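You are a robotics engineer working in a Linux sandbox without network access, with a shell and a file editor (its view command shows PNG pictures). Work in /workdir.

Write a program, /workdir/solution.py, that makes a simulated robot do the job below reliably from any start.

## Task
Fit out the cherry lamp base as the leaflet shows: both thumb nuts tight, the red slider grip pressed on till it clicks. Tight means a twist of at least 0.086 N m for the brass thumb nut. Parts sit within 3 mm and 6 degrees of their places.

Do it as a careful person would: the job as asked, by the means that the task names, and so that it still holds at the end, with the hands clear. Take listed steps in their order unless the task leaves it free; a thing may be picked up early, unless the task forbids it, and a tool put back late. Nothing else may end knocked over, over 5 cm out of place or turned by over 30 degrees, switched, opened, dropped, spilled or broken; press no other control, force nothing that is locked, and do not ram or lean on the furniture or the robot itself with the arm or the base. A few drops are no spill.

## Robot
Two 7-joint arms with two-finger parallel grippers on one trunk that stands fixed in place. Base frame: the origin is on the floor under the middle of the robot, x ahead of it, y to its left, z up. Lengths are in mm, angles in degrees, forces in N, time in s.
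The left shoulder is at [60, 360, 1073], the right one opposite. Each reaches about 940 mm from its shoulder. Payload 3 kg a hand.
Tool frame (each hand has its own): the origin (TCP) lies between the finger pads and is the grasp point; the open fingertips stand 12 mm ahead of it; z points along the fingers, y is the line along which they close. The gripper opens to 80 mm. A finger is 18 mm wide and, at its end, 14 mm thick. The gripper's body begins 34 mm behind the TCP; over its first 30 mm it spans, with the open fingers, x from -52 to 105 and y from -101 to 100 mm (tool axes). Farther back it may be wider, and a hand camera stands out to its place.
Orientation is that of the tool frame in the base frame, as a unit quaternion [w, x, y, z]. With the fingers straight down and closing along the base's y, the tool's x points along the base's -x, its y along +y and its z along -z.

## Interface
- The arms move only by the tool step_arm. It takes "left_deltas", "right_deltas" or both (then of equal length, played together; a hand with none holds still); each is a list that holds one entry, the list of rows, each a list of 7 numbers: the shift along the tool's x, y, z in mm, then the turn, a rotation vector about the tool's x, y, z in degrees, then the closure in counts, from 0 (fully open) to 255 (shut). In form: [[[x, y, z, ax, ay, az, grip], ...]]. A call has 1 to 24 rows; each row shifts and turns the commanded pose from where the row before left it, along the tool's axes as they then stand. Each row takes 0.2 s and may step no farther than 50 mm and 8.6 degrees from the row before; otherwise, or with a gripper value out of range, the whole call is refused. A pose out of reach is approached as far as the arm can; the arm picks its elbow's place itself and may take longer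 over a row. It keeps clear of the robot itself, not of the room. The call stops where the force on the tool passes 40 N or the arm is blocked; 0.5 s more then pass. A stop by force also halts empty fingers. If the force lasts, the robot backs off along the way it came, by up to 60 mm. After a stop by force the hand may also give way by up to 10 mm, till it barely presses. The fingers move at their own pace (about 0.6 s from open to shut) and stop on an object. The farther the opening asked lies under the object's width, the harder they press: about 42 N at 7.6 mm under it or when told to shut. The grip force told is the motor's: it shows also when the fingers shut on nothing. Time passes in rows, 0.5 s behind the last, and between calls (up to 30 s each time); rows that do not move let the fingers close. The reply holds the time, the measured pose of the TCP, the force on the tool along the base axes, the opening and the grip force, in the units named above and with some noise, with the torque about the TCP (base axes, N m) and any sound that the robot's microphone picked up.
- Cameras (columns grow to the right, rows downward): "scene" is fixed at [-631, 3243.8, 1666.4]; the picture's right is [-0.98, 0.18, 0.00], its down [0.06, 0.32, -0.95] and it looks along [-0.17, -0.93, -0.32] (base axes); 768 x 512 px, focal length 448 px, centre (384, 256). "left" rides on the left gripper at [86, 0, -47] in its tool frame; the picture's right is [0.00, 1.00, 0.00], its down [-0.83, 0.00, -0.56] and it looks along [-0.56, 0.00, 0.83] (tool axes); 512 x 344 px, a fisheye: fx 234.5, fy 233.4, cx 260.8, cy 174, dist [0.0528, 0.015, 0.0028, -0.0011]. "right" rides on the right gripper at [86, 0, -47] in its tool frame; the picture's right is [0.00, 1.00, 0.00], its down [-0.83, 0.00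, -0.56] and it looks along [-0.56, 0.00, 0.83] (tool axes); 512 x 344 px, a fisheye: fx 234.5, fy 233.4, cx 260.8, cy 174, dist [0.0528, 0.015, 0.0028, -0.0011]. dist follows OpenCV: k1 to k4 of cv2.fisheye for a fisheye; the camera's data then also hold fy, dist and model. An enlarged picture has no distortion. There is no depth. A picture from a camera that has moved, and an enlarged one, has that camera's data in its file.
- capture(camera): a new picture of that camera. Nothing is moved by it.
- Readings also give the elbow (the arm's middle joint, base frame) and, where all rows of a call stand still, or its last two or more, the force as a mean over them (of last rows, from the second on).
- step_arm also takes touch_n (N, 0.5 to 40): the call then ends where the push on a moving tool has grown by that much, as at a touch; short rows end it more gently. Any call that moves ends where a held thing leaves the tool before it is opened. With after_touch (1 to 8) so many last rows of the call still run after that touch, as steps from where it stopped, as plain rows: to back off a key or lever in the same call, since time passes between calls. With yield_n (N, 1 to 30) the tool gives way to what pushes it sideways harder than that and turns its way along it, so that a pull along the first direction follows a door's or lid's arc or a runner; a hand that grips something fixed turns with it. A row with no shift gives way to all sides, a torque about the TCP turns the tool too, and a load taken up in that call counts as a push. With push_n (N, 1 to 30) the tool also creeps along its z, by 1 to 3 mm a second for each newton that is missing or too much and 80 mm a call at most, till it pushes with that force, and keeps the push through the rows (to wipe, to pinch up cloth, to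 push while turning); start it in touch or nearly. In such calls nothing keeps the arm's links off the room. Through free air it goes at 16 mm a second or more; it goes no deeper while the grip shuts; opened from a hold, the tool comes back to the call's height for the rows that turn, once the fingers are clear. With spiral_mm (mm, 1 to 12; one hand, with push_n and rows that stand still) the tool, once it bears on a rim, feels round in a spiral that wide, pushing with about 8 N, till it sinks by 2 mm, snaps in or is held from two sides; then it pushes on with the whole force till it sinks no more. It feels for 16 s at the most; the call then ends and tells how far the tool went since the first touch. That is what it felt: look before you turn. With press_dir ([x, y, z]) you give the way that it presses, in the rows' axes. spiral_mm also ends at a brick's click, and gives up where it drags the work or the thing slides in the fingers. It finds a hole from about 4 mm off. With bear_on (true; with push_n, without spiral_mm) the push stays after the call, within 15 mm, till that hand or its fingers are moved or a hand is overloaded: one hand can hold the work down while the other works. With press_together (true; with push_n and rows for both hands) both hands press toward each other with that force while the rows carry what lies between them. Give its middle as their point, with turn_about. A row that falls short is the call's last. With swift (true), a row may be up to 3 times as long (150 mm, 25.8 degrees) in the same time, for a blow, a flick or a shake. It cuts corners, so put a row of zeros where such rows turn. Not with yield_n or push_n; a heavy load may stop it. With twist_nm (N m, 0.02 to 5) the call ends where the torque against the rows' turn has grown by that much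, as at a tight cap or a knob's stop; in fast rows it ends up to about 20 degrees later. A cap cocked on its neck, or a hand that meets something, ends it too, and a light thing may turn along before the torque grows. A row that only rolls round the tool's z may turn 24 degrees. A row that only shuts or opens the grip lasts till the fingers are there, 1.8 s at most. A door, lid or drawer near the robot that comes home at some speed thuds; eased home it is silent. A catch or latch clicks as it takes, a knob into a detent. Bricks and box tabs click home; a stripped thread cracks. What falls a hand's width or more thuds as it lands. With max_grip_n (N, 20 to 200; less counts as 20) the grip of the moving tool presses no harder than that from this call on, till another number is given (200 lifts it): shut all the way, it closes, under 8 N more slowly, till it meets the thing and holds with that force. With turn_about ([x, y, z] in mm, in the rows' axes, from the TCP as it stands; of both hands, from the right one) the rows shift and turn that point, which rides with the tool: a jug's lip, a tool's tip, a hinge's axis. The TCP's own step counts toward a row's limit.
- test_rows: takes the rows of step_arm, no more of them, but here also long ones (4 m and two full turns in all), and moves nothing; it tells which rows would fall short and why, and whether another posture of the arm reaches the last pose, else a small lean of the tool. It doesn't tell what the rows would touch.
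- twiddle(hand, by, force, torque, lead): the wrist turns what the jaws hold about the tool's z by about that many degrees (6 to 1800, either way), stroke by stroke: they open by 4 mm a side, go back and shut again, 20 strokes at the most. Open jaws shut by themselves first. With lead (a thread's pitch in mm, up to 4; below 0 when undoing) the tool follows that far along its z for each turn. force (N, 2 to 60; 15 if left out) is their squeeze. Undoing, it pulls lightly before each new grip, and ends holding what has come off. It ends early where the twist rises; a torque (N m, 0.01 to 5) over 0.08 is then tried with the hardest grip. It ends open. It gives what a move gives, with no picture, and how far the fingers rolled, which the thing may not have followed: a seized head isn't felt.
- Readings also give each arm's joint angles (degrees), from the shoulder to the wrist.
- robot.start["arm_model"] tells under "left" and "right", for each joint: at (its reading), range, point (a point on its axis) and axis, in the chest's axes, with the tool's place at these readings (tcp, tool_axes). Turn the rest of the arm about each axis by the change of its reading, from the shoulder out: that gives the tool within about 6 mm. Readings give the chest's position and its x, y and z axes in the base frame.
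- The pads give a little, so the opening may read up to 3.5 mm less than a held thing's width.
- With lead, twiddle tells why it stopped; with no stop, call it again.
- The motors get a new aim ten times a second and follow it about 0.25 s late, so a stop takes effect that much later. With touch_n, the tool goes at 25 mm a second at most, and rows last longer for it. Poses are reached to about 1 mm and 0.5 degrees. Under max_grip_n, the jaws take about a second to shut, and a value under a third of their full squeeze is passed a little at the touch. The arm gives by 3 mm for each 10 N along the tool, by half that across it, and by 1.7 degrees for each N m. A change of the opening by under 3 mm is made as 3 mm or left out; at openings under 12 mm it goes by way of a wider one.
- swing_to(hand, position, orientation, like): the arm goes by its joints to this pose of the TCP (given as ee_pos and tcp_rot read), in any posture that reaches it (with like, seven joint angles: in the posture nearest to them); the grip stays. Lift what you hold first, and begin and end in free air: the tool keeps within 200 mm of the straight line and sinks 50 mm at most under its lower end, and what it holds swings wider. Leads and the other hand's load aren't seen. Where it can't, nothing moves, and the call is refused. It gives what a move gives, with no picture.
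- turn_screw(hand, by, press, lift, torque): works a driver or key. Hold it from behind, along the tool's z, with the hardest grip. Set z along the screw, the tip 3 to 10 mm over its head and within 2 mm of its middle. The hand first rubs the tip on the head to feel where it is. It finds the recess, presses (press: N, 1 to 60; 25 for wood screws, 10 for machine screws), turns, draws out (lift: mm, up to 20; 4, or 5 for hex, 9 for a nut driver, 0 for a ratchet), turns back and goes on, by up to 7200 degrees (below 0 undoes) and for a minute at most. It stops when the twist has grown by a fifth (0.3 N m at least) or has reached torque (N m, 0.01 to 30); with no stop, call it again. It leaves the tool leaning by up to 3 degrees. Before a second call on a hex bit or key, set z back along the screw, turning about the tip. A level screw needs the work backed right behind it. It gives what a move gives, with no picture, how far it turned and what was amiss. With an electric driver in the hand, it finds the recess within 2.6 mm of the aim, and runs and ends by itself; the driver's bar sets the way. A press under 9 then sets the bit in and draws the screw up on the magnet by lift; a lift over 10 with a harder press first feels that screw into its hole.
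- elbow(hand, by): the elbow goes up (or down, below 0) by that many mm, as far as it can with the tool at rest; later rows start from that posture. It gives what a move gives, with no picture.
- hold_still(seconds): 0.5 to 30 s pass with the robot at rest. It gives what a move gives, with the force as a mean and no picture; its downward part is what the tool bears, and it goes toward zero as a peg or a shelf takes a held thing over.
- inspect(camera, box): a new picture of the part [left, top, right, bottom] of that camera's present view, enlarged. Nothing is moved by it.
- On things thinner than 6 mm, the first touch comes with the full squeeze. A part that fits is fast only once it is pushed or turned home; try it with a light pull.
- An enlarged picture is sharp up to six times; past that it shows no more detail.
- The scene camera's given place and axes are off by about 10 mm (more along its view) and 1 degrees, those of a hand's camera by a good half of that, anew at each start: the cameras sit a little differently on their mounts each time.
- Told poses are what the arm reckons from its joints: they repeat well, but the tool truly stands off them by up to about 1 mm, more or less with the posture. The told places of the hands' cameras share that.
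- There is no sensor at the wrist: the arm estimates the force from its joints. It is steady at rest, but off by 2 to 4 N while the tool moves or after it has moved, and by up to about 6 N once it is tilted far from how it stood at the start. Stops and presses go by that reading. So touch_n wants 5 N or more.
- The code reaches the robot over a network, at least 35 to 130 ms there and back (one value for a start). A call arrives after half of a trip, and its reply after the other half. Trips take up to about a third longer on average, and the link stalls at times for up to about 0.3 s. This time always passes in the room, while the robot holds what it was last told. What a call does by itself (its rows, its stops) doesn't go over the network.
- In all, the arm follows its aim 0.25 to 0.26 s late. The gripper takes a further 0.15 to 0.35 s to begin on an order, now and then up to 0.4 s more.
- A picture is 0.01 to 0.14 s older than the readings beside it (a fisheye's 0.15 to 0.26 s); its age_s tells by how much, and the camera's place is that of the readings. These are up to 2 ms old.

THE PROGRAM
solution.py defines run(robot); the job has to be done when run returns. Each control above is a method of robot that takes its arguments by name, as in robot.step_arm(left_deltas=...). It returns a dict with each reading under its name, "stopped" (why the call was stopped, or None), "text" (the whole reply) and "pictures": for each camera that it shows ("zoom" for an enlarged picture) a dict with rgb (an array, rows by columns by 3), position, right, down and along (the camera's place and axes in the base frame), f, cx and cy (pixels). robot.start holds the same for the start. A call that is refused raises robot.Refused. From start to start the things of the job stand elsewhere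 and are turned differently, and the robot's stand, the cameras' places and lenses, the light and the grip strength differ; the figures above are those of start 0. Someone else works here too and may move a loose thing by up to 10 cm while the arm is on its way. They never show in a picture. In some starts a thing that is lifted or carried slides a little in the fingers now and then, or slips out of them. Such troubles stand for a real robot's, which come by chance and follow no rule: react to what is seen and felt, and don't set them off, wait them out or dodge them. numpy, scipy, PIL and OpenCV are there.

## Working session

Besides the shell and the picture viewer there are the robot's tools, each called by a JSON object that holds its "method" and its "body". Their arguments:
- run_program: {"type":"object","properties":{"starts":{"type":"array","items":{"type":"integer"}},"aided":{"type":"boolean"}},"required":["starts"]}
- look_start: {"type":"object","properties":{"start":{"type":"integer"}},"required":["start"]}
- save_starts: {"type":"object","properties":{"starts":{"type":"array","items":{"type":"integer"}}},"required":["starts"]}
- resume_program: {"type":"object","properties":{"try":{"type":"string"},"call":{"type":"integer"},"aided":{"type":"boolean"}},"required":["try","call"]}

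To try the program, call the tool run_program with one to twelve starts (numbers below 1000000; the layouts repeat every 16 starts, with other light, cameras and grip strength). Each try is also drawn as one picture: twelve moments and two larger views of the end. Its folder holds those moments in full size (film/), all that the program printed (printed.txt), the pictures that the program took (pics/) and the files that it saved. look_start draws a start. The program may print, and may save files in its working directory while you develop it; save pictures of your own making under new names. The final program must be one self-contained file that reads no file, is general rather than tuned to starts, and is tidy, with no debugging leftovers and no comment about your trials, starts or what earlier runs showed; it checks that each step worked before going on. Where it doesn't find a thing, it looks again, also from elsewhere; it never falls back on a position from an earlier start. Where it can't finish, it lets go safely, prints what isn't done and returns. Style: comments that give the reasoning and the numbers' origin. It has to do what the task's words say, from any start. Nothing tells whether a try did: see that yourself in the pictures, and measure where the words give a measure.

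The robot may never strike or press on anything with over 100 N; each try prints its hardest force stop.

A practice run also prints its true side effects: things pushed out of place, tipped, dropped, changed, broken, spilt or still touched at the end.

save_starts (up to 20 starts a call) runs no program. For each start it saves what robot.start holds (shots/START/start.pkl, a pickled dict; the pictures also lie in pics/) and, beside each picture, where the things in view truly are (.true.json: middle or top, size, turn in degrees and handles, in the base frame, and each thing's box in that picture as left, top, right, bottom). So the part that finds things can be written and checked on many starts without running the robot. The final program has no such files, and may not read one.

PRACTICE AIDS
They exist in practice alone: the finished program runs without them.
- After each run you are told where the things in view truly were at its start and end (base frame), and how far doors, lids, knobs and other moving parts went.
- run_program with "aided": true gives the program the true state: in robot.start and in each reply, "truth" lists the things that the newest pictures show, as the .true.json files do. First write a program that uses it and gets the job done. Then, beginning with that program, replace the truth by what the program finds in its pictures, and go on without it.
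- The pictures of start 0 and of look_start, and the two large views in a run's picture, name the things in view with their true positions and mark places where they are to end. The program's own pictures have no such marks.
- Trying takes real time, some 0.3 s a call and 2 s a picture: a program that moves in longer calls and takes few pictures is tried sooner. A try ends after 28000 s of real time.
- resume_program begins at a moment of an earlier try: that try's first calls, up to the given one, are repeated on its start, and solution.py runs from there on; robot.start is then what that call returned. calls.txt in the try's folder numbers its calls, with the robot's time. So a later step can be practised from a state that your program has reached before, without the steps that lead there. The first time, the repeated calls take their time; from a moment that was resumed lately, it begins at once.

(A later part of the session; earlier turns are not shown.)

View /workdir/dev/v.png

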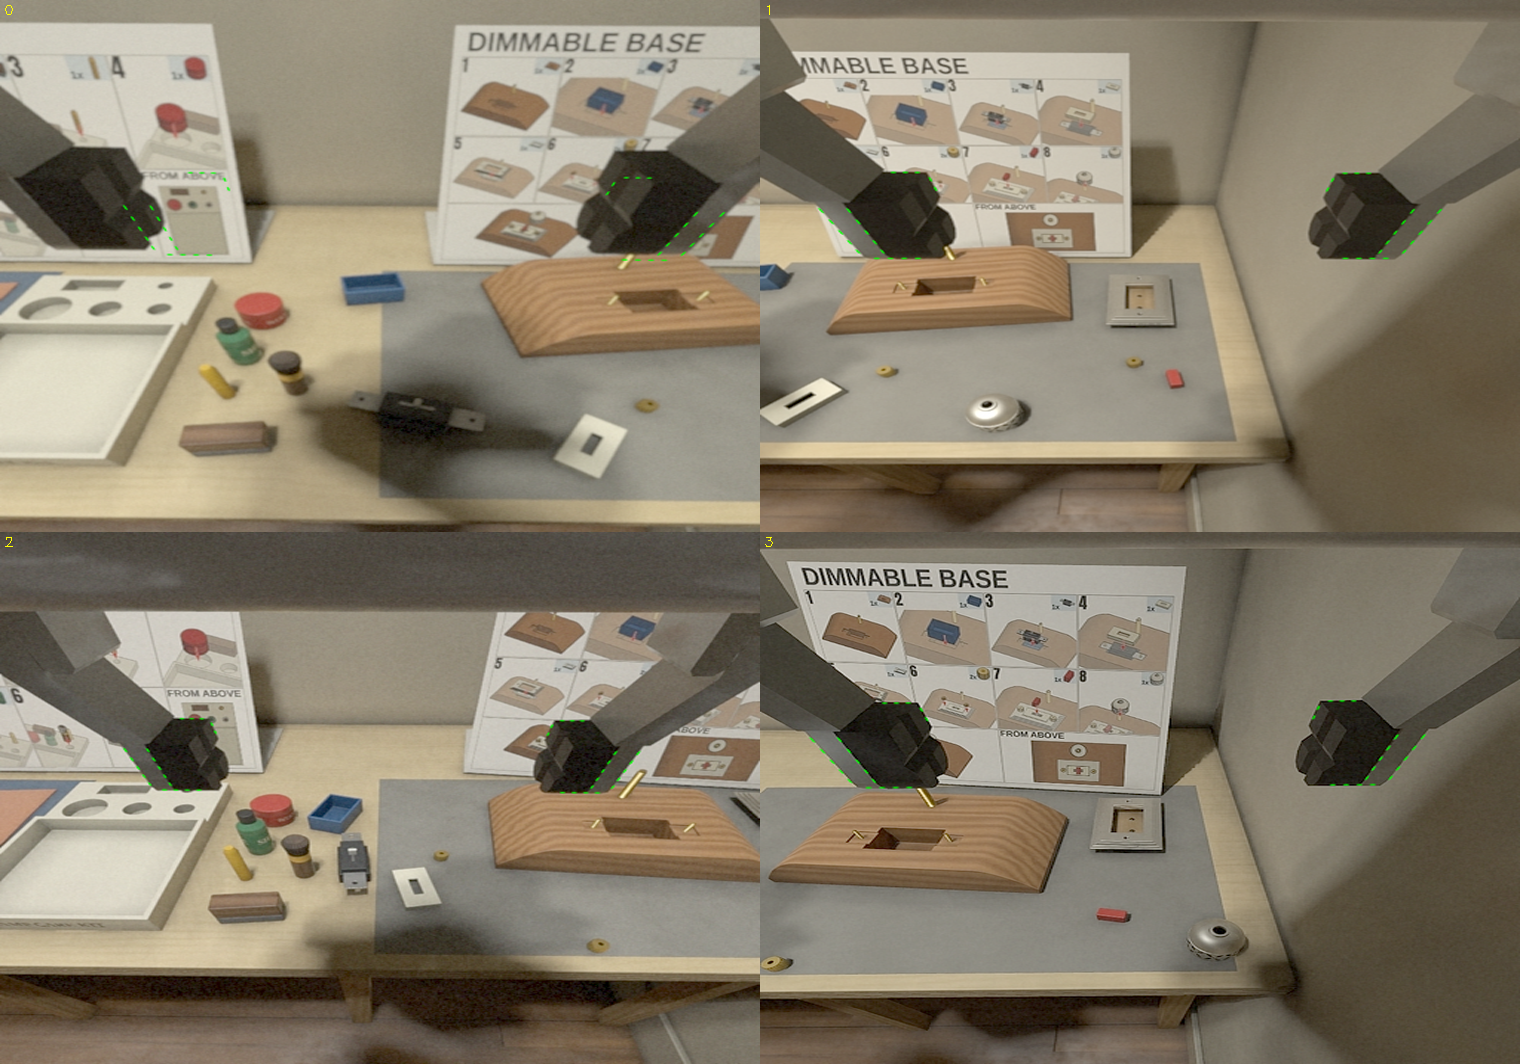

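```bash
cd /workdir/dev && wc -l p*.py && cat p1_shapes.py p2_vision.py
```

```text
   379 p1_shapes.py
   400 p2_vision.py
   242 p3_arm.py
   207 p4_room.py
   388 p5_survey.py
   193 p6_plan.py
   420 p7_job.py
  2229 total
"""Fit out the cherry lamp base in the leaflet's order.

Liner into the pocket, dimmer module on the studs, insert over the module, switch plate,
two thumb nuts, slider grip, dome on the post.

Everything is found by laying wire models of the parts over the hand cameras' pictures:
sharp edges survive the arms' deep shadows and the colour casts, which brightness does not.
Lengths are in mm, angles in degrees, poses are 4 x 4 matrices in the base frame.
"""
from collections import namedtuple
from itertools import product

import cv2
import numpy as np
from scipy import ndimage
from scipy.spatial import cKDTree
from scipy.spatial.transform import Rotation

inv = np.linalg.inv
norm = np.linalg.norm


class Trouble(Exception):
    """A step did not work; the text says what was seen or felt."""


class Refusal(Trouble):
    """The robot refused a call; nothing has moved."""


# ------------------------------------------------------------------------------ poses

def turn(vector):
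    return cv2.Rodrigues(np.radians(np.asarray(vector, float)))[0]


def turn_vector(matrix):
    return Rotation.from_matrix(matrix).as_rotvec(degrees=True)


def frame(place=(0, 0, 0), axes=np.eye(3)):
    pose = np.eye(4)
    pose[:3, :3], pose[:3, 3] = axes, place
    return pose


def flat(x, y, z, yaw=0.0):
    return frame((x, y, z), turn((0, 0, yaw)))


def nudge(six):
    """The pose given by a shift and a rotation vector."""
    return frame(six[:3], turn(six[3:]))


def apply(pose, points):
    return np.asarray(points, float) @ pose[:3, :3].T + pose[:3, 3]


def raised(pose, by):
    return frame((0, 0, by)) @ pose


def upright(poses):
    """Frames with the same origins and y axes, turned about y till z is as near vertical as can be."""
    across = poses[..., :3, 1]
    level = np.cross(across, (0, 0, 1)) + 1e-9
    level /= norm(level, axis=-1, keepdims=True)
    result = np.array(poses)
    result[..., :3, 0], result[..., :3, 2] = level, np.cross(level, across)
    return result


def backed(hands, by):
    """Hands drawn upward, square to the line of their pads, so that the fingers graze nothing between them."""
    result = np.array(hands)
    result[..., :3, 3] += by * upright(hands)[..., :3, 2]
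    return result


def yaw_of(pose):
    return np.degrees(np.arctan2(pose[1, 0] - pose[0, 1], pose[0, 0] + pose[1, 1]))


def tilt_of(pose):
    return np.degrees(np.arccos(np.clip(pose[..., 2, 2], -1, 1)))


def wrap(angle, period=360.0):
    return (angle + period / 2) % period - period / 2


def hand_down(place, yaw=0.0, lean=0.0):
    """Fingers down, the camera looking toward `yaw`, the fingers swung that way by `lean`."""
    return frame(place, turn((0, 0, yaw)) @ turn((0, -lean, 0)) @ np.diag([-1.0, 1, -1]))


# ------------------------------------------------------------------------------ wire models

class Shape:
    """Short pieces of edge, five points each, and the solids that can hide them."""

    ALONG = np.linspace(0.15, 0.85, 5)

    def __init__(self):
        self.pieces, self.boxes, self.cylinders = [], [], []
        self.slopes = []        # points of upper faces that the solids only roughly follow

    def line(self, start, end, step=6.0):
        start, end = np.array(start, float), np.array(end, float)
        count = max(1, round(norm(end - start) / step))
        share = (np.arange(count)[:, None] + self.ALONG) / count
        self.pieces += list(start + share[..., None] * (end - start))

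    def outline(self, hx, hy, z, step=6.0):
        corners = [(-hx, -hy, z), (hx, -hy, z), (hx, hy, z), (-hx, hy, z)]
        for i in range(4):
            self.line(corners[i - 1], corners[i], step)

    def uprights(self, hx, hy, low, high, step=6.0):
        for x in (-hx, hx):
            for y in (-hy, hy):
                self.line((x, y, low), (x, y, high), step)

    def ring(self, radius, z, count, x=0.0, y=0.0):
        angle = (np.arange(count)[:, None] + self.ALONG) / count * 2 * np.pi
        self.pieces += list(np.stack(
            [x + radius * np.cos(angle), y + radius * np.sin(angle), z + 0 * angle], -1))

    def solid(self, low, high):
        self.boxes.append(np.sort([low, high], axis=0).astype(float))

    def block(self, hx, hy, low, high, step=6.0):
        self.outline(hx, hy, low, step)
        self.outline(hx, hy, high, step)
        self.uprights(hx, hy, low, high, step)
        self.solid((-hx, -hy, low), (hx, hy, high))

    def walls(self, hx, hy, inner_x, inner_y, low, high):
        for side in (-1, 1):
            self.solid((side * inner_x, -hy, low), (side * hx, hy, high))
            self.solid((-hx, side * inner_y, low), (hx, side * hy, high))

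    def cylinder(self, radius, low, high, side_pieces, x=0.0, y=0.0):
        self.cylinders.append((x, y, radius, low, high, side_pieces))

    def add(self, other, place):
        self.pieces += [piece + place for piece in other.pieces]
        self.boxes += [box + place for box in other.boxes]
        for x, y, radius, low, high, count in other.cylinders:
            self.cylinder(radius, low + place[2], high + place[2], count, x + place[0], y + place[1])

    def edges(self, eye):
        """All pieces, with the cylinders' flanks as they appear from `eye`."""
        pieces = list(self.pieces)
        for x, y, radius, low, high, count in self.cylinders:
            toward = np.arctan2(eye[1] - y, eye[0] - x)
            aside = np.arccos(min(radius / np.hypot(eye[0] - x, eye[1] - y), 1))
            z = low + (high - low) * (np.arange(count)[:, None] + self.ALONG) / max(count, 1)
            for angle in (toward - aside, toward + aside):
                pieces += list(np.stack([x + radius * np.cos(angle) + 0 * z,
                                         y + radius * np.sin(angle) + 0 * z, z], -1))
        return np.reshape(pieces, (-1, len(self.ALONG), 3))

    def hides(self, points, eye, grow=-0.35):
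        """Which points a solid screens from `eye`; shrunk a little, it spares its own edges."""
        ray = eye - points
        ray = np.where(abs(ray) < 1e-6, 1e-6, ray)
        hidden = np.zeros(points.shape[:-1], bool)
        for low, high in self.boxes:
            a, b = (low - grow - points) / ray, (high + grow - points) / ray
            hidden |= np.minimum(a, b).max(-1).clip(0) < np.maximum(a, b).min(-1).clip(None, 1)
        for x, y, radius, low, high, _ in self.cylinders:
            off = points[..., :2] - (x, y)
            square, mixed = (ray[..., :2] ** 2).sum(-1), (off * ray[..., :2]).sum(-1)
            root = np.sqrt((mixed ** 2 - square * ((off ** 2).sum(-1) - (radius + grow) ** 2)).clip(0))
            a, b = (low - grow - points[..., 2]) / ray[..., 2], (high + grow - points[..., 2]) / ray[..., 2]
            enter = np.maximum((-mixed - root) / square, np.minimum(a, b)).clip(0)
            hidden |= enter < np.minimum((root - mixed) / square, np.maximum(a, b)).clip(None, 1)
        return hidden

    def tops(self, step=5.0):
        """Points on the upper faces of the solids, for keeping the hand clear of them."""
        points = list(self.slopes)
        for low, high in self.boxes:
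            xs, ys = (np.linspace(low[i], high[i], int((high[i] - low[i]) / step) + 2) for i in (0, 1))
            points += [(x, y, high[2]) for x in xs for y in ys]
        for x, y, radius, _, high, _ in self.cylinders:
            points += [(x + r * np.cos(a), y + r * np.sin(a), high)
                       for r in (radius / 2, radius) for a in np.arange(0, 2 * np.pi, min(step / r, 1))]
        return np.array(points)


# The sizes below are those of the kit, measured by triangulation to about 0.2 mm.
# A part's origin is the middle of its underside.
BENCH_Z = 740.3
MAT_HALF = (190.0, 292.5)
BENCH_FRONT, BENCH_END = -210.0, -337.5     # from the mat's middle; a wall abuts that end
BASE_HEIGHT = 45.3
STUD_X, STUD_TOP = 46.1, 12.0
POST_Y, POST_TOP = 76.1, 44.4
PLATE_STEPS = ((63.9, 39.6, 1.9), (60.6, 36.5, 3.8), (57.2, 33.3, 5.7), (53.9, 30.1, 7.5))
PLATE_REST = 11.8                           # the plate waits on a block of this height


def bench_shape():
    """The grey mat and the bench's corner; x points away from the bench's front."""
    shape = Shape()
    shape.outline(*MAT_HALF, 0, 25)
    shape.line((BENCH_FRONT, BENCH_END, 0), (BENCH_FRONT, 400, 0), 25)
    shape.line((BENCH_FRONT, BENCH_END, 0), (250, BENCH_END, 0), 25)
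    return shape


def base_shape():
    """Origin in the middle of the pocket's mouth, x along the studs, y toward the post."""
    shape = Shape()
    pocket_x, pocket_y, front, back = 34.25, 22.2, -53.8, 106.1
    profile = ((85, 0), (100, -6), (120, -19), (139.7, -37))
    shape.outline(pocket_x, pocket_y, -29.5)
    shape.uprights(pocket_x, pocket_y, -29.5, 0)
    shape.solid((-pocket_x, -pocket_y, -BASE_HEIGHT), (pocket_x, pocket_y, -30))
    for side in (-1, 1):
        shape.line((-pocket_x, side * pocket_y, 0), (pocket_x, side * pocket_y, 0))
        shape.line((side * 56.4, -12, 0), (side * 56.4, 12, 0))
        for other in (-1, 1):
            shape.line((side * pocket_x, other * 12, 0), (side * pocket_x, other * pocket_y, 0))
            shape.line((side * pocket_x, other * 12, 0), (side * 56.4, other * 12, 0))
        shape.cylinder(2.05, -1.5, STUD_TOP, 3, side * STUD_X)
        shape.ring(1.75, STUD_TOP, 6, side * STUD_X)
        shape.line((side * 139.7, front, -37), (side * 139.7, back, -37), 16)
        shape.solid((side * pocket_x, front, -BASE_HEIGHT), (side * 92, back, -1.5))
        for x, z in profile[1:]:
            shape.solid((side * 85, front, -BASE_HEIGHT), (side * x, back, z))
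        for x in np.arange(85, 140, 1.4):
            z = np.interp(x, *np.transpose(profile))
            shape.slopes += [(side * x, y, z) for y in np.arange(front, back, 1.4)]
    for y, pocket_side in ((front, -pocket_y), (back, pocket_y)):
        shape.line((-82, y, 0), (82, y, 0), 10)
        shape.line((-139, y, -BASE_HEIGHT), (139, y, -BASE_HEIGHT), 20)
        shape.solid((-85, y, -BASE_HEIGHT), (85, pocket_side, 0))
    shape.cylinder(4.9, 0, POST_TOP, 6, 0, POST_Y)
    shape.ring(4.4, POST_TOP, 10, 0, POST_Y)
    shape.ring(4.9, 0, 10, 0, POST_Y)
    return shape


def liner_shape():
    shape = Shape()
    for hx, hy, z in ((33.5, 21.3, 0), (33.5, 21.3, 26.5), (30.5, 18.6, 26.5)):
        shape.outline(hx, hy, z)
    shape.uprights(33.4, 21.2, 0, 26.5)
    shape.walls(33.5, 21.3, 30.5, 18.6, 0, 26.5)
    shape.solid((-33.5, -21.3, 0), (33.5, 21.3, 2))
    return shape


def module_shape():
    shape = Shape()
    shape.block(28.1, 16.1, 0, 19.5)            # housing
    shape.block(28.0, 12.06, 21.8, 30.8)        # head
    shape.block(1.9, 4.0, 30.8, 39.4, 4)        # slider stem
    shape.outline(14.1, 1.3, 30.8)              # its track
    shape.outline(55.0, 10.8, 21.8)             # yoke
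    shape.solid((-55, -10.8, 20.3), (55, 10.8, 21.8))
    for side in (-1, 1):
        shape.ring(2.87, 21.8, 8, side * STUD_X)
    return shape


def stem_shape():
    """What shows of the slider's stem through the insert, in the lamp base's frame."""
    shape = Shape()
    shape.outline(1.9, 4.0, 17.6, 2)
    shape.uprights(1.9, 4.0, 11, 17.6, 2)
    shape.solid((-1.9, -4.0, 9), (1.9, 4.0, 17.6))
    return shape


def insert_shape():
    shape = Shape()
    for hx, hy, z in ((33.4, 17.2, 0), (33.4, 17.2, 9.9), (29.3, 13.3, 0)):     # it is hollow underneath
        shape.outline(hx, hy, z)
    shape.uprights(33.4, 17.2, 0, 9.9)
    for z in (8.8, 9.9):
        shape.outline(14.0, 4.8, z, 4)
    shape.walls(33.4, 17.2, 29.3, 13.3, 0, 9.9)
    shape.solid((-33.4, -17.2, 8.8), (33.4, 17.2, 9.9))
    return shape


def plate_shape():
    shape = Shape()
    for hx, hy, z in PLATE_STEPS:
        shape.outline(hx, hy, z, 8)
        shape.walls(hx, hy, 34.2, 18.05, 0, z)
    shape.outline(34.2, 18.05, 7.5, 4)
    shape.outline(34.2, 18.05, 0)
    for side, z in product((-1, 1), (0, 7.5)):
        shape.ring(2.84, z, 10, side * STUD_X)
    return shape


def nut_shape():
    shape = Shape()
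    shape.cylinder(7.9, 0, 10.7, 3)
    for radius, z, count in ((7.8, 0, 14), (2.33, 0, 10), (7.25, 10.7, 14), (2.33, 10.7, 10)):
        shape.ring(radius, z, count)
    return shape


def grip_shape():
    shape = Shape()
    shape.block(5.67, 13.07, 0.28, 12.42, 4)        # its rounded edges show 0.28 mm inside its faces
    shape.outline(2.6, 4.7, 0, 2)       # the socket for the stem
    return shape


def dome_shape():
    shape = Shape()
    shape.cylinder(23.6, 0, 22.5, 4)
    for radius, z in ((19, 29), (13, 33.5), (8.1, 37)):
        shape.cylinder(radius, 22.5, z, 0)
    for radius, z, count in ((23.6, 0, 24), (23.95, 22.5, 24), (8.1, 34.7, 10), (8.1, 37, 14), (5.76, 37, 14)):
        shape.ring(radius, z, count)
    return shape


def finger_shape(opening):
    """Both fingers in the tool frame, with the edges that face the hand's camera."""
    shape = Shape()
    for side in (-1, 1):
        def at(x, outward, z):
            return x, side * (opening / 2 + outward), z
        shape.line(at(9, 9.4, -6), at(9, 9.4, 8), 3)            # black pad against grey finger
        shape.line(at(9, 14.2, -6), at(9, 14.2, 8), 3)          # finger's back
        shape.line(at(9, 2, 8.75), at(9, 13, 8.75), 3)          # tip
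        shape.line(at(-9, 1, -5.95), at(-9, 8, -5.95), 2.5)     # pad's far upper edge
        shape.line(at(-9, 0.33, -5.5), at(-9, 0.33, -0.5), 2.5)
        shape.solid(at(-9, 0, -6), at(9, 14.2, 9.5))
        shape.solid(at(-10, 7, -16), at(10, 21, -6))
        shape.solid(at(-11, 12, -36), at(11, 27, -16))
    return shape


class Body:
    """A wire model at a pose."""

    def __init__(self, shape, pose=None):
        self.shape, self.pose = shape, pose

    def hides(self, points, eye, grow=-0.35):
        back = inv(self.pose)
        return self.shape.hides(apply(back, points), apply(back, eye), grow)

    def edges(self, eye):
        return self.shape.edges(apply(inv(self.pose), eye))

    def tops(self, step=1.4):
        return apply(self.pose, self.shape.tops(step))

    def outline(self, margin):
        """Points of its edges, moved outward by `margin`."""
        points = apply(self.pose, np.array(self.shape.pieces)[:, 2])
        return np.concatenate([points + step for step in margin * np.r_[np.eye(3)[:2], -np.eye(3)[:2]]])


class Pivoted:
    """A body whose pose is that of another frame, in which the wire model stands at `inner`."""

    def __init__(self, shape, pose, inner):
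        self.shape, self.pose, self.inner = shape, pose, inner

    def hides(self, points, eye, grow=-0.35):
        return Body(self.shape, self.pose @ self.inner).hides(points, eye, grow)

    def edges(self, eye):
        return apply(self.inner, Body(self.shape, self.pose @ self.inner).edges(eye))


# ------------------------------------------------------------------------------ pictures
< truncated lines 391-534 >
...)
        rates = np.zeros((*self.spread.shape, *seen.shape))

        def twists(p):
            return np.array([np.broadcast_to(e, p.shape) for e in np.eye(3)]
                            + [np.radians(np.cross(e, p)) for e in np.eye(3)])
        if number >= 0:
            rates[number] = twists(points) @ to_camera[:3, :3].T
        if self.arm:
            rates[-1] = -twists(seen)
        return seen, (rates * self.spread[..., None, None]).reshape(-1, *seen.shape)

    def step(self, reach):
        """One round: look `reach` pixels across each piece, then narrow in on the edges found."""
        rates, offsets, weights, owners = [], [], [], []
        for view, number, body, pieces in self.visible():
            normal, offset, weight = view.crossings(view.project(apply(body.pose, pieces)), reach)
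            seen, moves = self.linear(view, number, body, pieces[:, 2])
            rates.append(((view.pixels(seen + 0.01 * moves) - view.pixels(seen)) * normal).sum(-1).T * 100)
            offsets.append(offset)
            weights.append(weight)
            owners += [number] * len(pieces)
        if not rates:
            self.support[:] = 0
            return
        rate, offset, weight = (np.concatenate(a) for a in (rates, offsets, weights))
        rows, change = np.arange(len(rate)), np.zeros(rate.shape[1])
        for width in np.geomspace(max(reach / 2.5, 1.3), max(reach / 6, 1.0), 6):
            likely = weight * np.exp(-0.5 * ((offset - (rate @ change)[:, None]) / width) ** 2)
            best = likely.argmax(1)
            # Neighbouring pieces share their errors, so each counts as good to two widths only.
            trust = likely[rows, best] / (2 * width) ** 2
            change = np.linalg.solve(rate.T @ (trust[:, None] * rate) + np.eye(len(change)),
                                     rate.T @ (trust * offset[rows, best]) - self.state.ravel())
        self.put(self.state + change.reshape(self.state.shape))
        for number in range(-1, len(self.bodies)):
            mine = likely[rows, best][np.equal(owners, number)]
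            self.support[number] = mine.sum() / (len(mine) + 2)
            self.evidence[number] = (mine - 0.25).sum()

    def refine(self, reach=8):
        """Returns the share of the first body's edges (else the fingers') that the pictures bear out."""
        while reach > 4:
            self.step(int(reach))
            reach *= 0.6
        self.step(4)
        self.step(3)
        return self.support[0]

    def search(self, draws=3000, keep=5):
        """Like refine, for a first guess that may be off by more than the gaps between edges."""
        random = np.random.default_rng(0)
        start = self.state
        trials = random.normal(size=(draws, self.state.size)) * random.uniform(0.2, 1.2, (draws, 1))
        looks, widest = [], 0
        for view, number, body, pieces in self.visible():
            seen, moves = self.linear(view, number, body, pieces[:, 2])
            ends = view.project(apply(body.pose, pieces[:, ::4]))
            wander = norm(np.median(norm(view.pixels(seen + moves) - view.pixels(seen), axis=-1), axis=1))
            shrink = max(1.0, wander / 10)      # the search runs where a spread is 10 pixels at most
            small = cv2.resize(view.log, None, fx=1 / shrink, fy=1 / shrink, interpolation=cv2.INTER_AREA)
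            maps = np.array([cv2.GaussianBlur(cv2.dilate(m, np.ones((3, 3))), (0, 0), 1)
                             for m in direction_maps(edge_field(small))])
            looks.append((view, seen, moves, direction_bin(ends[:, 1] - ends[:, 0]), maps, shrink))
            widest = max(widest, shrink)

        def score(trials):
            total = -0.1 * (trials ** 2).sum(1)
            for view, seen, moves, bins, maps, shrink in looks:
                cells = ((view.pixels(seen + np.tensordot(trials, moves, 1)) + 0.5) / shrink).astype(int)
                total += maps[bins, cells[..., 1].clip(0, maps.shape[1] - 1),
                              cells[..., 0].clip(0, maps.shape[2] - 1)].sum(1)
            return total
        leaders = trials[np.argsort(-score(trials))[:keep * 4]]
        for size in (0.3, 0.2, 0.1, 0.05):
            near = leaders[:, None] + size * random.normal(size=(len(leaders), 60, leaders.shape[1]))
            near[:, 0] = leaders
            scores = score(near.reshape(-1, leaders.shape[1])).reshape(len(leaders), -1)
            leaders = near[np.arange(len(leaders)), scores.argmax(1)]
        results = []
        for trial in [0 * leaders[0], *leaders[np.argsort(-scores.max(1))[:keep]]]:
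            self.put(start + trial.reshape(start.shape))
            support = self.refine(max(6, 2.5 * widest))
            results.append((support - 0.003 * (self.state ** 2).sum(), self.state))
        self.put(max(results, key=lambda result: result[0])[1])
        return self.refine(4)


class Plan:
    """A level grid on which pictures are laid at any height, as if seen from straight above."""

    COARSE = 8      # the projection is worked out for every eighth cell and interpolated

    def __init__(self, pose, x_range, y_range, cell):
        self.cell = cell
        self.pose = pose @ frame((x_range[0], y_range[0], 0))
        self.size = tuple(int((b - a) / cell / self.COARSE + 1) * self.COARSE for a, b in (x_range, y_range))
        self.cache = {}

    def place(self, column, row, z):
        return apply(self.pose, np.stack(np.broadcast_arrays(column * self.cell, row * self.cell, z), -1))

    def lay(self, view, z, screens=()):
        """The picture's logarithm on the grid at height z, and where it is valid."""
        column, row = np.meshgrid(*(np.arange(0, n, self.COARSE) + (self.COARSE - 1) / 2 for n in self.size))
        points = self.place(column, row, z)
        pixels = view.project(points)
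        valid = view.inside(pixels, 8) & ~view.fingers().hides(points, view.pose[:3, 3], 4)
        for body in screens:
            valid &= ~body.hides(points, view.pose[:3, 3])
        table = cv2.resize(pixels.clip(-999, 1999).astype(np.float32), self.size)
        return (cv2.remap(view.log, table, None, cv2.INTER_LINEAR, borderMode=cv2.BORDER_REPLICATE),
                cv2.resize(valid.astype(np.float32), self.size) > 0.9)

    def maps(self, views, z, screens):
        """Edges at height z, averaged over the views: those of other heights don't line up."""
        if z not in self.cache:
            total, count = np.zeros((*self.size[::-1], 2), np.float32), np.full(self.size[::-1], 0.3, np.float32)
            for view in views:
                image, valid = self.lay(view, z, screens)
                if valid.any():
                    x, y, w, h = cv2.boundingRect(valid.astype(np.uint8))
                    part = np.s_[y:y + h, x:x + w]
                    total[part] += edge_field(image[part]) * valid[part][..., None]
                    count += valid
            self.cache[z] = cv2.GaussianBlur(total / count[..., None], (0, 0), 0.8)
        return direction_maps(self.cache[z])

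    def matches(self, views, shape, z, yaws, count, screens=()):
        """The likeliest poses of a shape that stands level with its origin at height z."""
        pieces = np.array(shape.pieces)
        pieces = pieces[(np.ptp(pieces[..., 2], axis=1) < 0.1)
                        & ~shape.hides(pieces[:, 2], np.array([0, 0, 1e4]))]
        levels = np.round((pieces[:, 2, 2] + z) / 2).astype(int) * 2
        pad = int(norm(pieces[:, 2, :2], axis=1).max() / self.cell) + 2
        maps = {level: [cv2.copyMakeBorder(m, *[pad] * 4, cv2.BORDER_CONSTANT)
                        for m in self.maps(views, level, screens)] for level in set(levels)}
        width, height = self.size
        best, best_yaw = np.full((height, width), -1, np.float32), np.zeros((height, width), np.float32)
        for yaw in yaws:
            turned = pieces @ turn((0, 0, yaw)).T
            cells = np.round(turned[:, 2, :2] / self.cell).astype(int) + pad
            score = np.zeros_like(best)
            for (x, y), way, level in zip(cells, direction_bin(turned[:, -1] - turned[:, 0]), levels):
                score += maps[level][way][y:y + height, x:x + width]
            best_yaw[score > best] = yaw
            best = np.maximum(best, score)
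        found = []
        for _ in range(count):
            row, column = np.unravel_index(best.argmax(), best.shape)
            pose = self.pose @ flat(column * self.cell, row * self.cell, z, best_yaw[row, column])
            found.append((float(best[row, column]) / len(pieces), pose))
            cv2.circle(best, (int(column), int(row)), max(4, pad // 3), -1, -1)
        return found


class Hunt:
    """Finds a shape that may lie any way up, from the edges that the known bodies don't account for."""

    FACES = ((0, 0, 0),) * 4 + ((90, 0, 0), (-90, 0, 0), (0, 90, 0), (0, -90, 0), (180, 0, 0), (180, 0, 0))

    def __init__(self, views, shape, known):
        self.shape, self.looks = shape, []
        self.points = np.array(shape.pieces)[:, 2]
        self.middle = (self.points.min(0) + self.points.max(0)) / 2
        self.random = np.random.default_rng(0)
        for view in views:
            unknown = np.ones(view.log.shape[:2], np.float32)
            for body in known:
                pieces = apply(body.pose, body.edges(view.pose[:3, 3]))
                if not len(pieces):
                    continue
                ends = view.project(pieces[view.sees(pieces[:, ::2], known).all(1)][:, ::4])
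                cv2.polylines(unknown, list((1.22 * ends - 0.22 * ends[:, ::-1]).round().astype(np.int32)), False, 0, 4)
            small, unknown = (cv2.resize(image, None, fx=0.5, fy=0.5, interpolation=cv2.INTER_AREA)
                              for image in (view.log, unknown))
            maps = np.array([cv2.GaussianBlur(cv2.dilate(m, np.ones((3, 3))), (0, 0), 1.2)
                             for m in direction_maps(edge_field(small) * unknown[..., None])])
            self.looks.append((view, np.pad(maps, ((0, 0), (1, 1), (1, 1)))))

    def scores(self, axes, places):
        """How well the shape, turned to `axes`, meets the edges with its middle at each of the places."""
        total = np.zeros(len(places))
        for view, maps in self.looks:
            eye = (view.pose[:3, 3] - places.mean(0)) @ axes + self.middle
            pieces = self.shape.edges(eye)
            pieces = pieces[~self.shape.hides(pieces[:, 2], eye)]
            pieces = (pieces[np.linspace(0, len(pieces) - 1, 32).astype(int)] - self.middle) @ axes.T
            ends = view.project(pieces[:, ::4] + places.mean(0))
            seen = apply(inv(view.pose), places)[:, None] + pieces[:, 2] @ view.pose[:3, :3]
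            cells = (view.pixels(seen.astype(np.float32)) / 2 + 1.25).astype(int)
            total += maps[direction_bin(ends[:, 1] - ends[:, 0]), cells[..., 1].clip(0, maps.shape[1] - 1),
                          cells[..., 0].clip(0, maps.shape[2] - 1)].mean(1)
        return total / len(self.looks)

    def best(self, axes, places):
        scores = self.scores(axes, places)
        return scores.max(), axes, places[scores.argmax()]

    def search(self, places, ground, draws=1500):
        """The likeliest poses: each face in turn lies on the ground, or is tipped up from it."""
        random, leaders = self.random, []
        for draw in range(draws):
            tipped = random.normal(size=3) * (1, 1, 0) * random.choice((0, 10, 20))
            axes = turn(tipped) @ turn((0, 0, random.uniform(0, 360))) @ turn(self.FACES[draw % len(self.FACES)])
            points = (self.points[::len(self.points) // 60 + 1] - self.middle) @ axes.T
            rest = (ground(places[:, None] + points) - points[:, 2]).max(1)
            leaders.append(self.best(axes, np.c_[places[:, :2], rest]))
        around = np.array(list(product((-1, 0, 1), repeat=3)))
        for keep, size in ((120, 3.0), (60, 2.0), (30, 1.5), (20, 1.0), (12, 0.7)):
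            leaders = sorted(leaders, key=lambda leader: -leader[0])[:keep]
            for i in list(range(keep)) * 12:
                _, axes, place = leaders[i]
                trial = self.best(turn(random.normal(size=3) * 2 * size) @ axes, place + size * around)
                leaders[i] = max(leaders[i], trial, key=lambda leader: leader[0])
        return [frame(place - axes @ self.middle, axes) for _, axes, place in leaders]

    def turned_over(self, pose):
        """The pose, and those in which the shape is turned over on the spot."""
        return [pose @ frame(self.middle, turn(face)) @ frame(-self.middle) for face in set(self.FACES)]


def stereo(first, second):
    """Points on the things that two pictures, taken a step apart, both show."""
    focal, width, height = 260.0, 720, 420
    step = second.pose[:3, 3] - first.pose[:3, 3]
    across = step / norm(step)
    down = np.cross(first.pose[:3, 2], across)
    down /= norm(down)
    axes = np.column_stack([across, down, np.cross(across, down)])
    column, row = np.meshgrid(np.arange(width) - width / 2, np.arange(height) - height / 2)
    rays = np.dstack([column / focal, row / focal, 1 + 0 * row]) @ axes.T
    images, valid = [], []
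    for view in (first, second):
        eye = view.pose[:3, 3]
        far = eye + 500 * cv2.resize(rays, None, fx=1 / 4, fy=1 / 4)
        pixels = view.project(far)
        fine = view.log - cv2.GaussianBlur(view.log, (0, 0), 4)     # drops the arm's moving shadow
        fine += 1.5 * (fine - fine.mean(2, keepdims=True))          # some things differ in hue only
        image = cv2.remap(fine, cv2.resize(pixels.astype(np.float32), (width, height)), None, cv2.INTER_LINEAR)
        shows = view.inside(pixels, 6) & ~view.fingers().hides(far, eye, 5)
        valid.append(cv2.resize(shows.astype(np.float32), (width, height)) > 0.99)
        images.append((128 + 100 * np.tanh(image * valid[-1][..., None] / 0.15)).astype(np.uint8))
    matcher = cv2.StereoSGBM_create(minDisparity=16, numDisparities=96, blockSize=5, P1=600, P2=3600,
                                    disp12MaxDiff=1, preFilterCap=40, uniquenessRatio=15,
                                    speckleWindowSize=30, speckleRange=1, mode=cv2.STEREO_SGBM_MODE_HH)
    shift = matcher.compute(*images).astype(np.float32) / 16
    # Only where both pictures show the same edge across the step is the depth really measured.
    table = np.dstack([column + width / 2 - shift, row + height / 2]).astype(np.float32)
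    a, b = (cv2.Sobel(image, cv2.CV_32F, 1, 0) for image in images)
    b = cv2.remap(b, table, None, cv2.INTER_LINEAR)
    ab, aa, bb = (cv2.GaussianBlur(p.sum(2), (0, 0), 1.5) for p in (a * b, a * a, b * b))
    good = (shift > 17) & valid[0] & (2 * ab > 0.8 * (aa + bb + 2 * np.median(aa[valid[0]])))
    good &= cv2.remap(valid[1].astype(np.uint8), table, None, cv2.INTER_NEAREST) > 0
    return first.pose[:3, 3] + rays[good] * (focal * norm(step) / shift[good, None])
```

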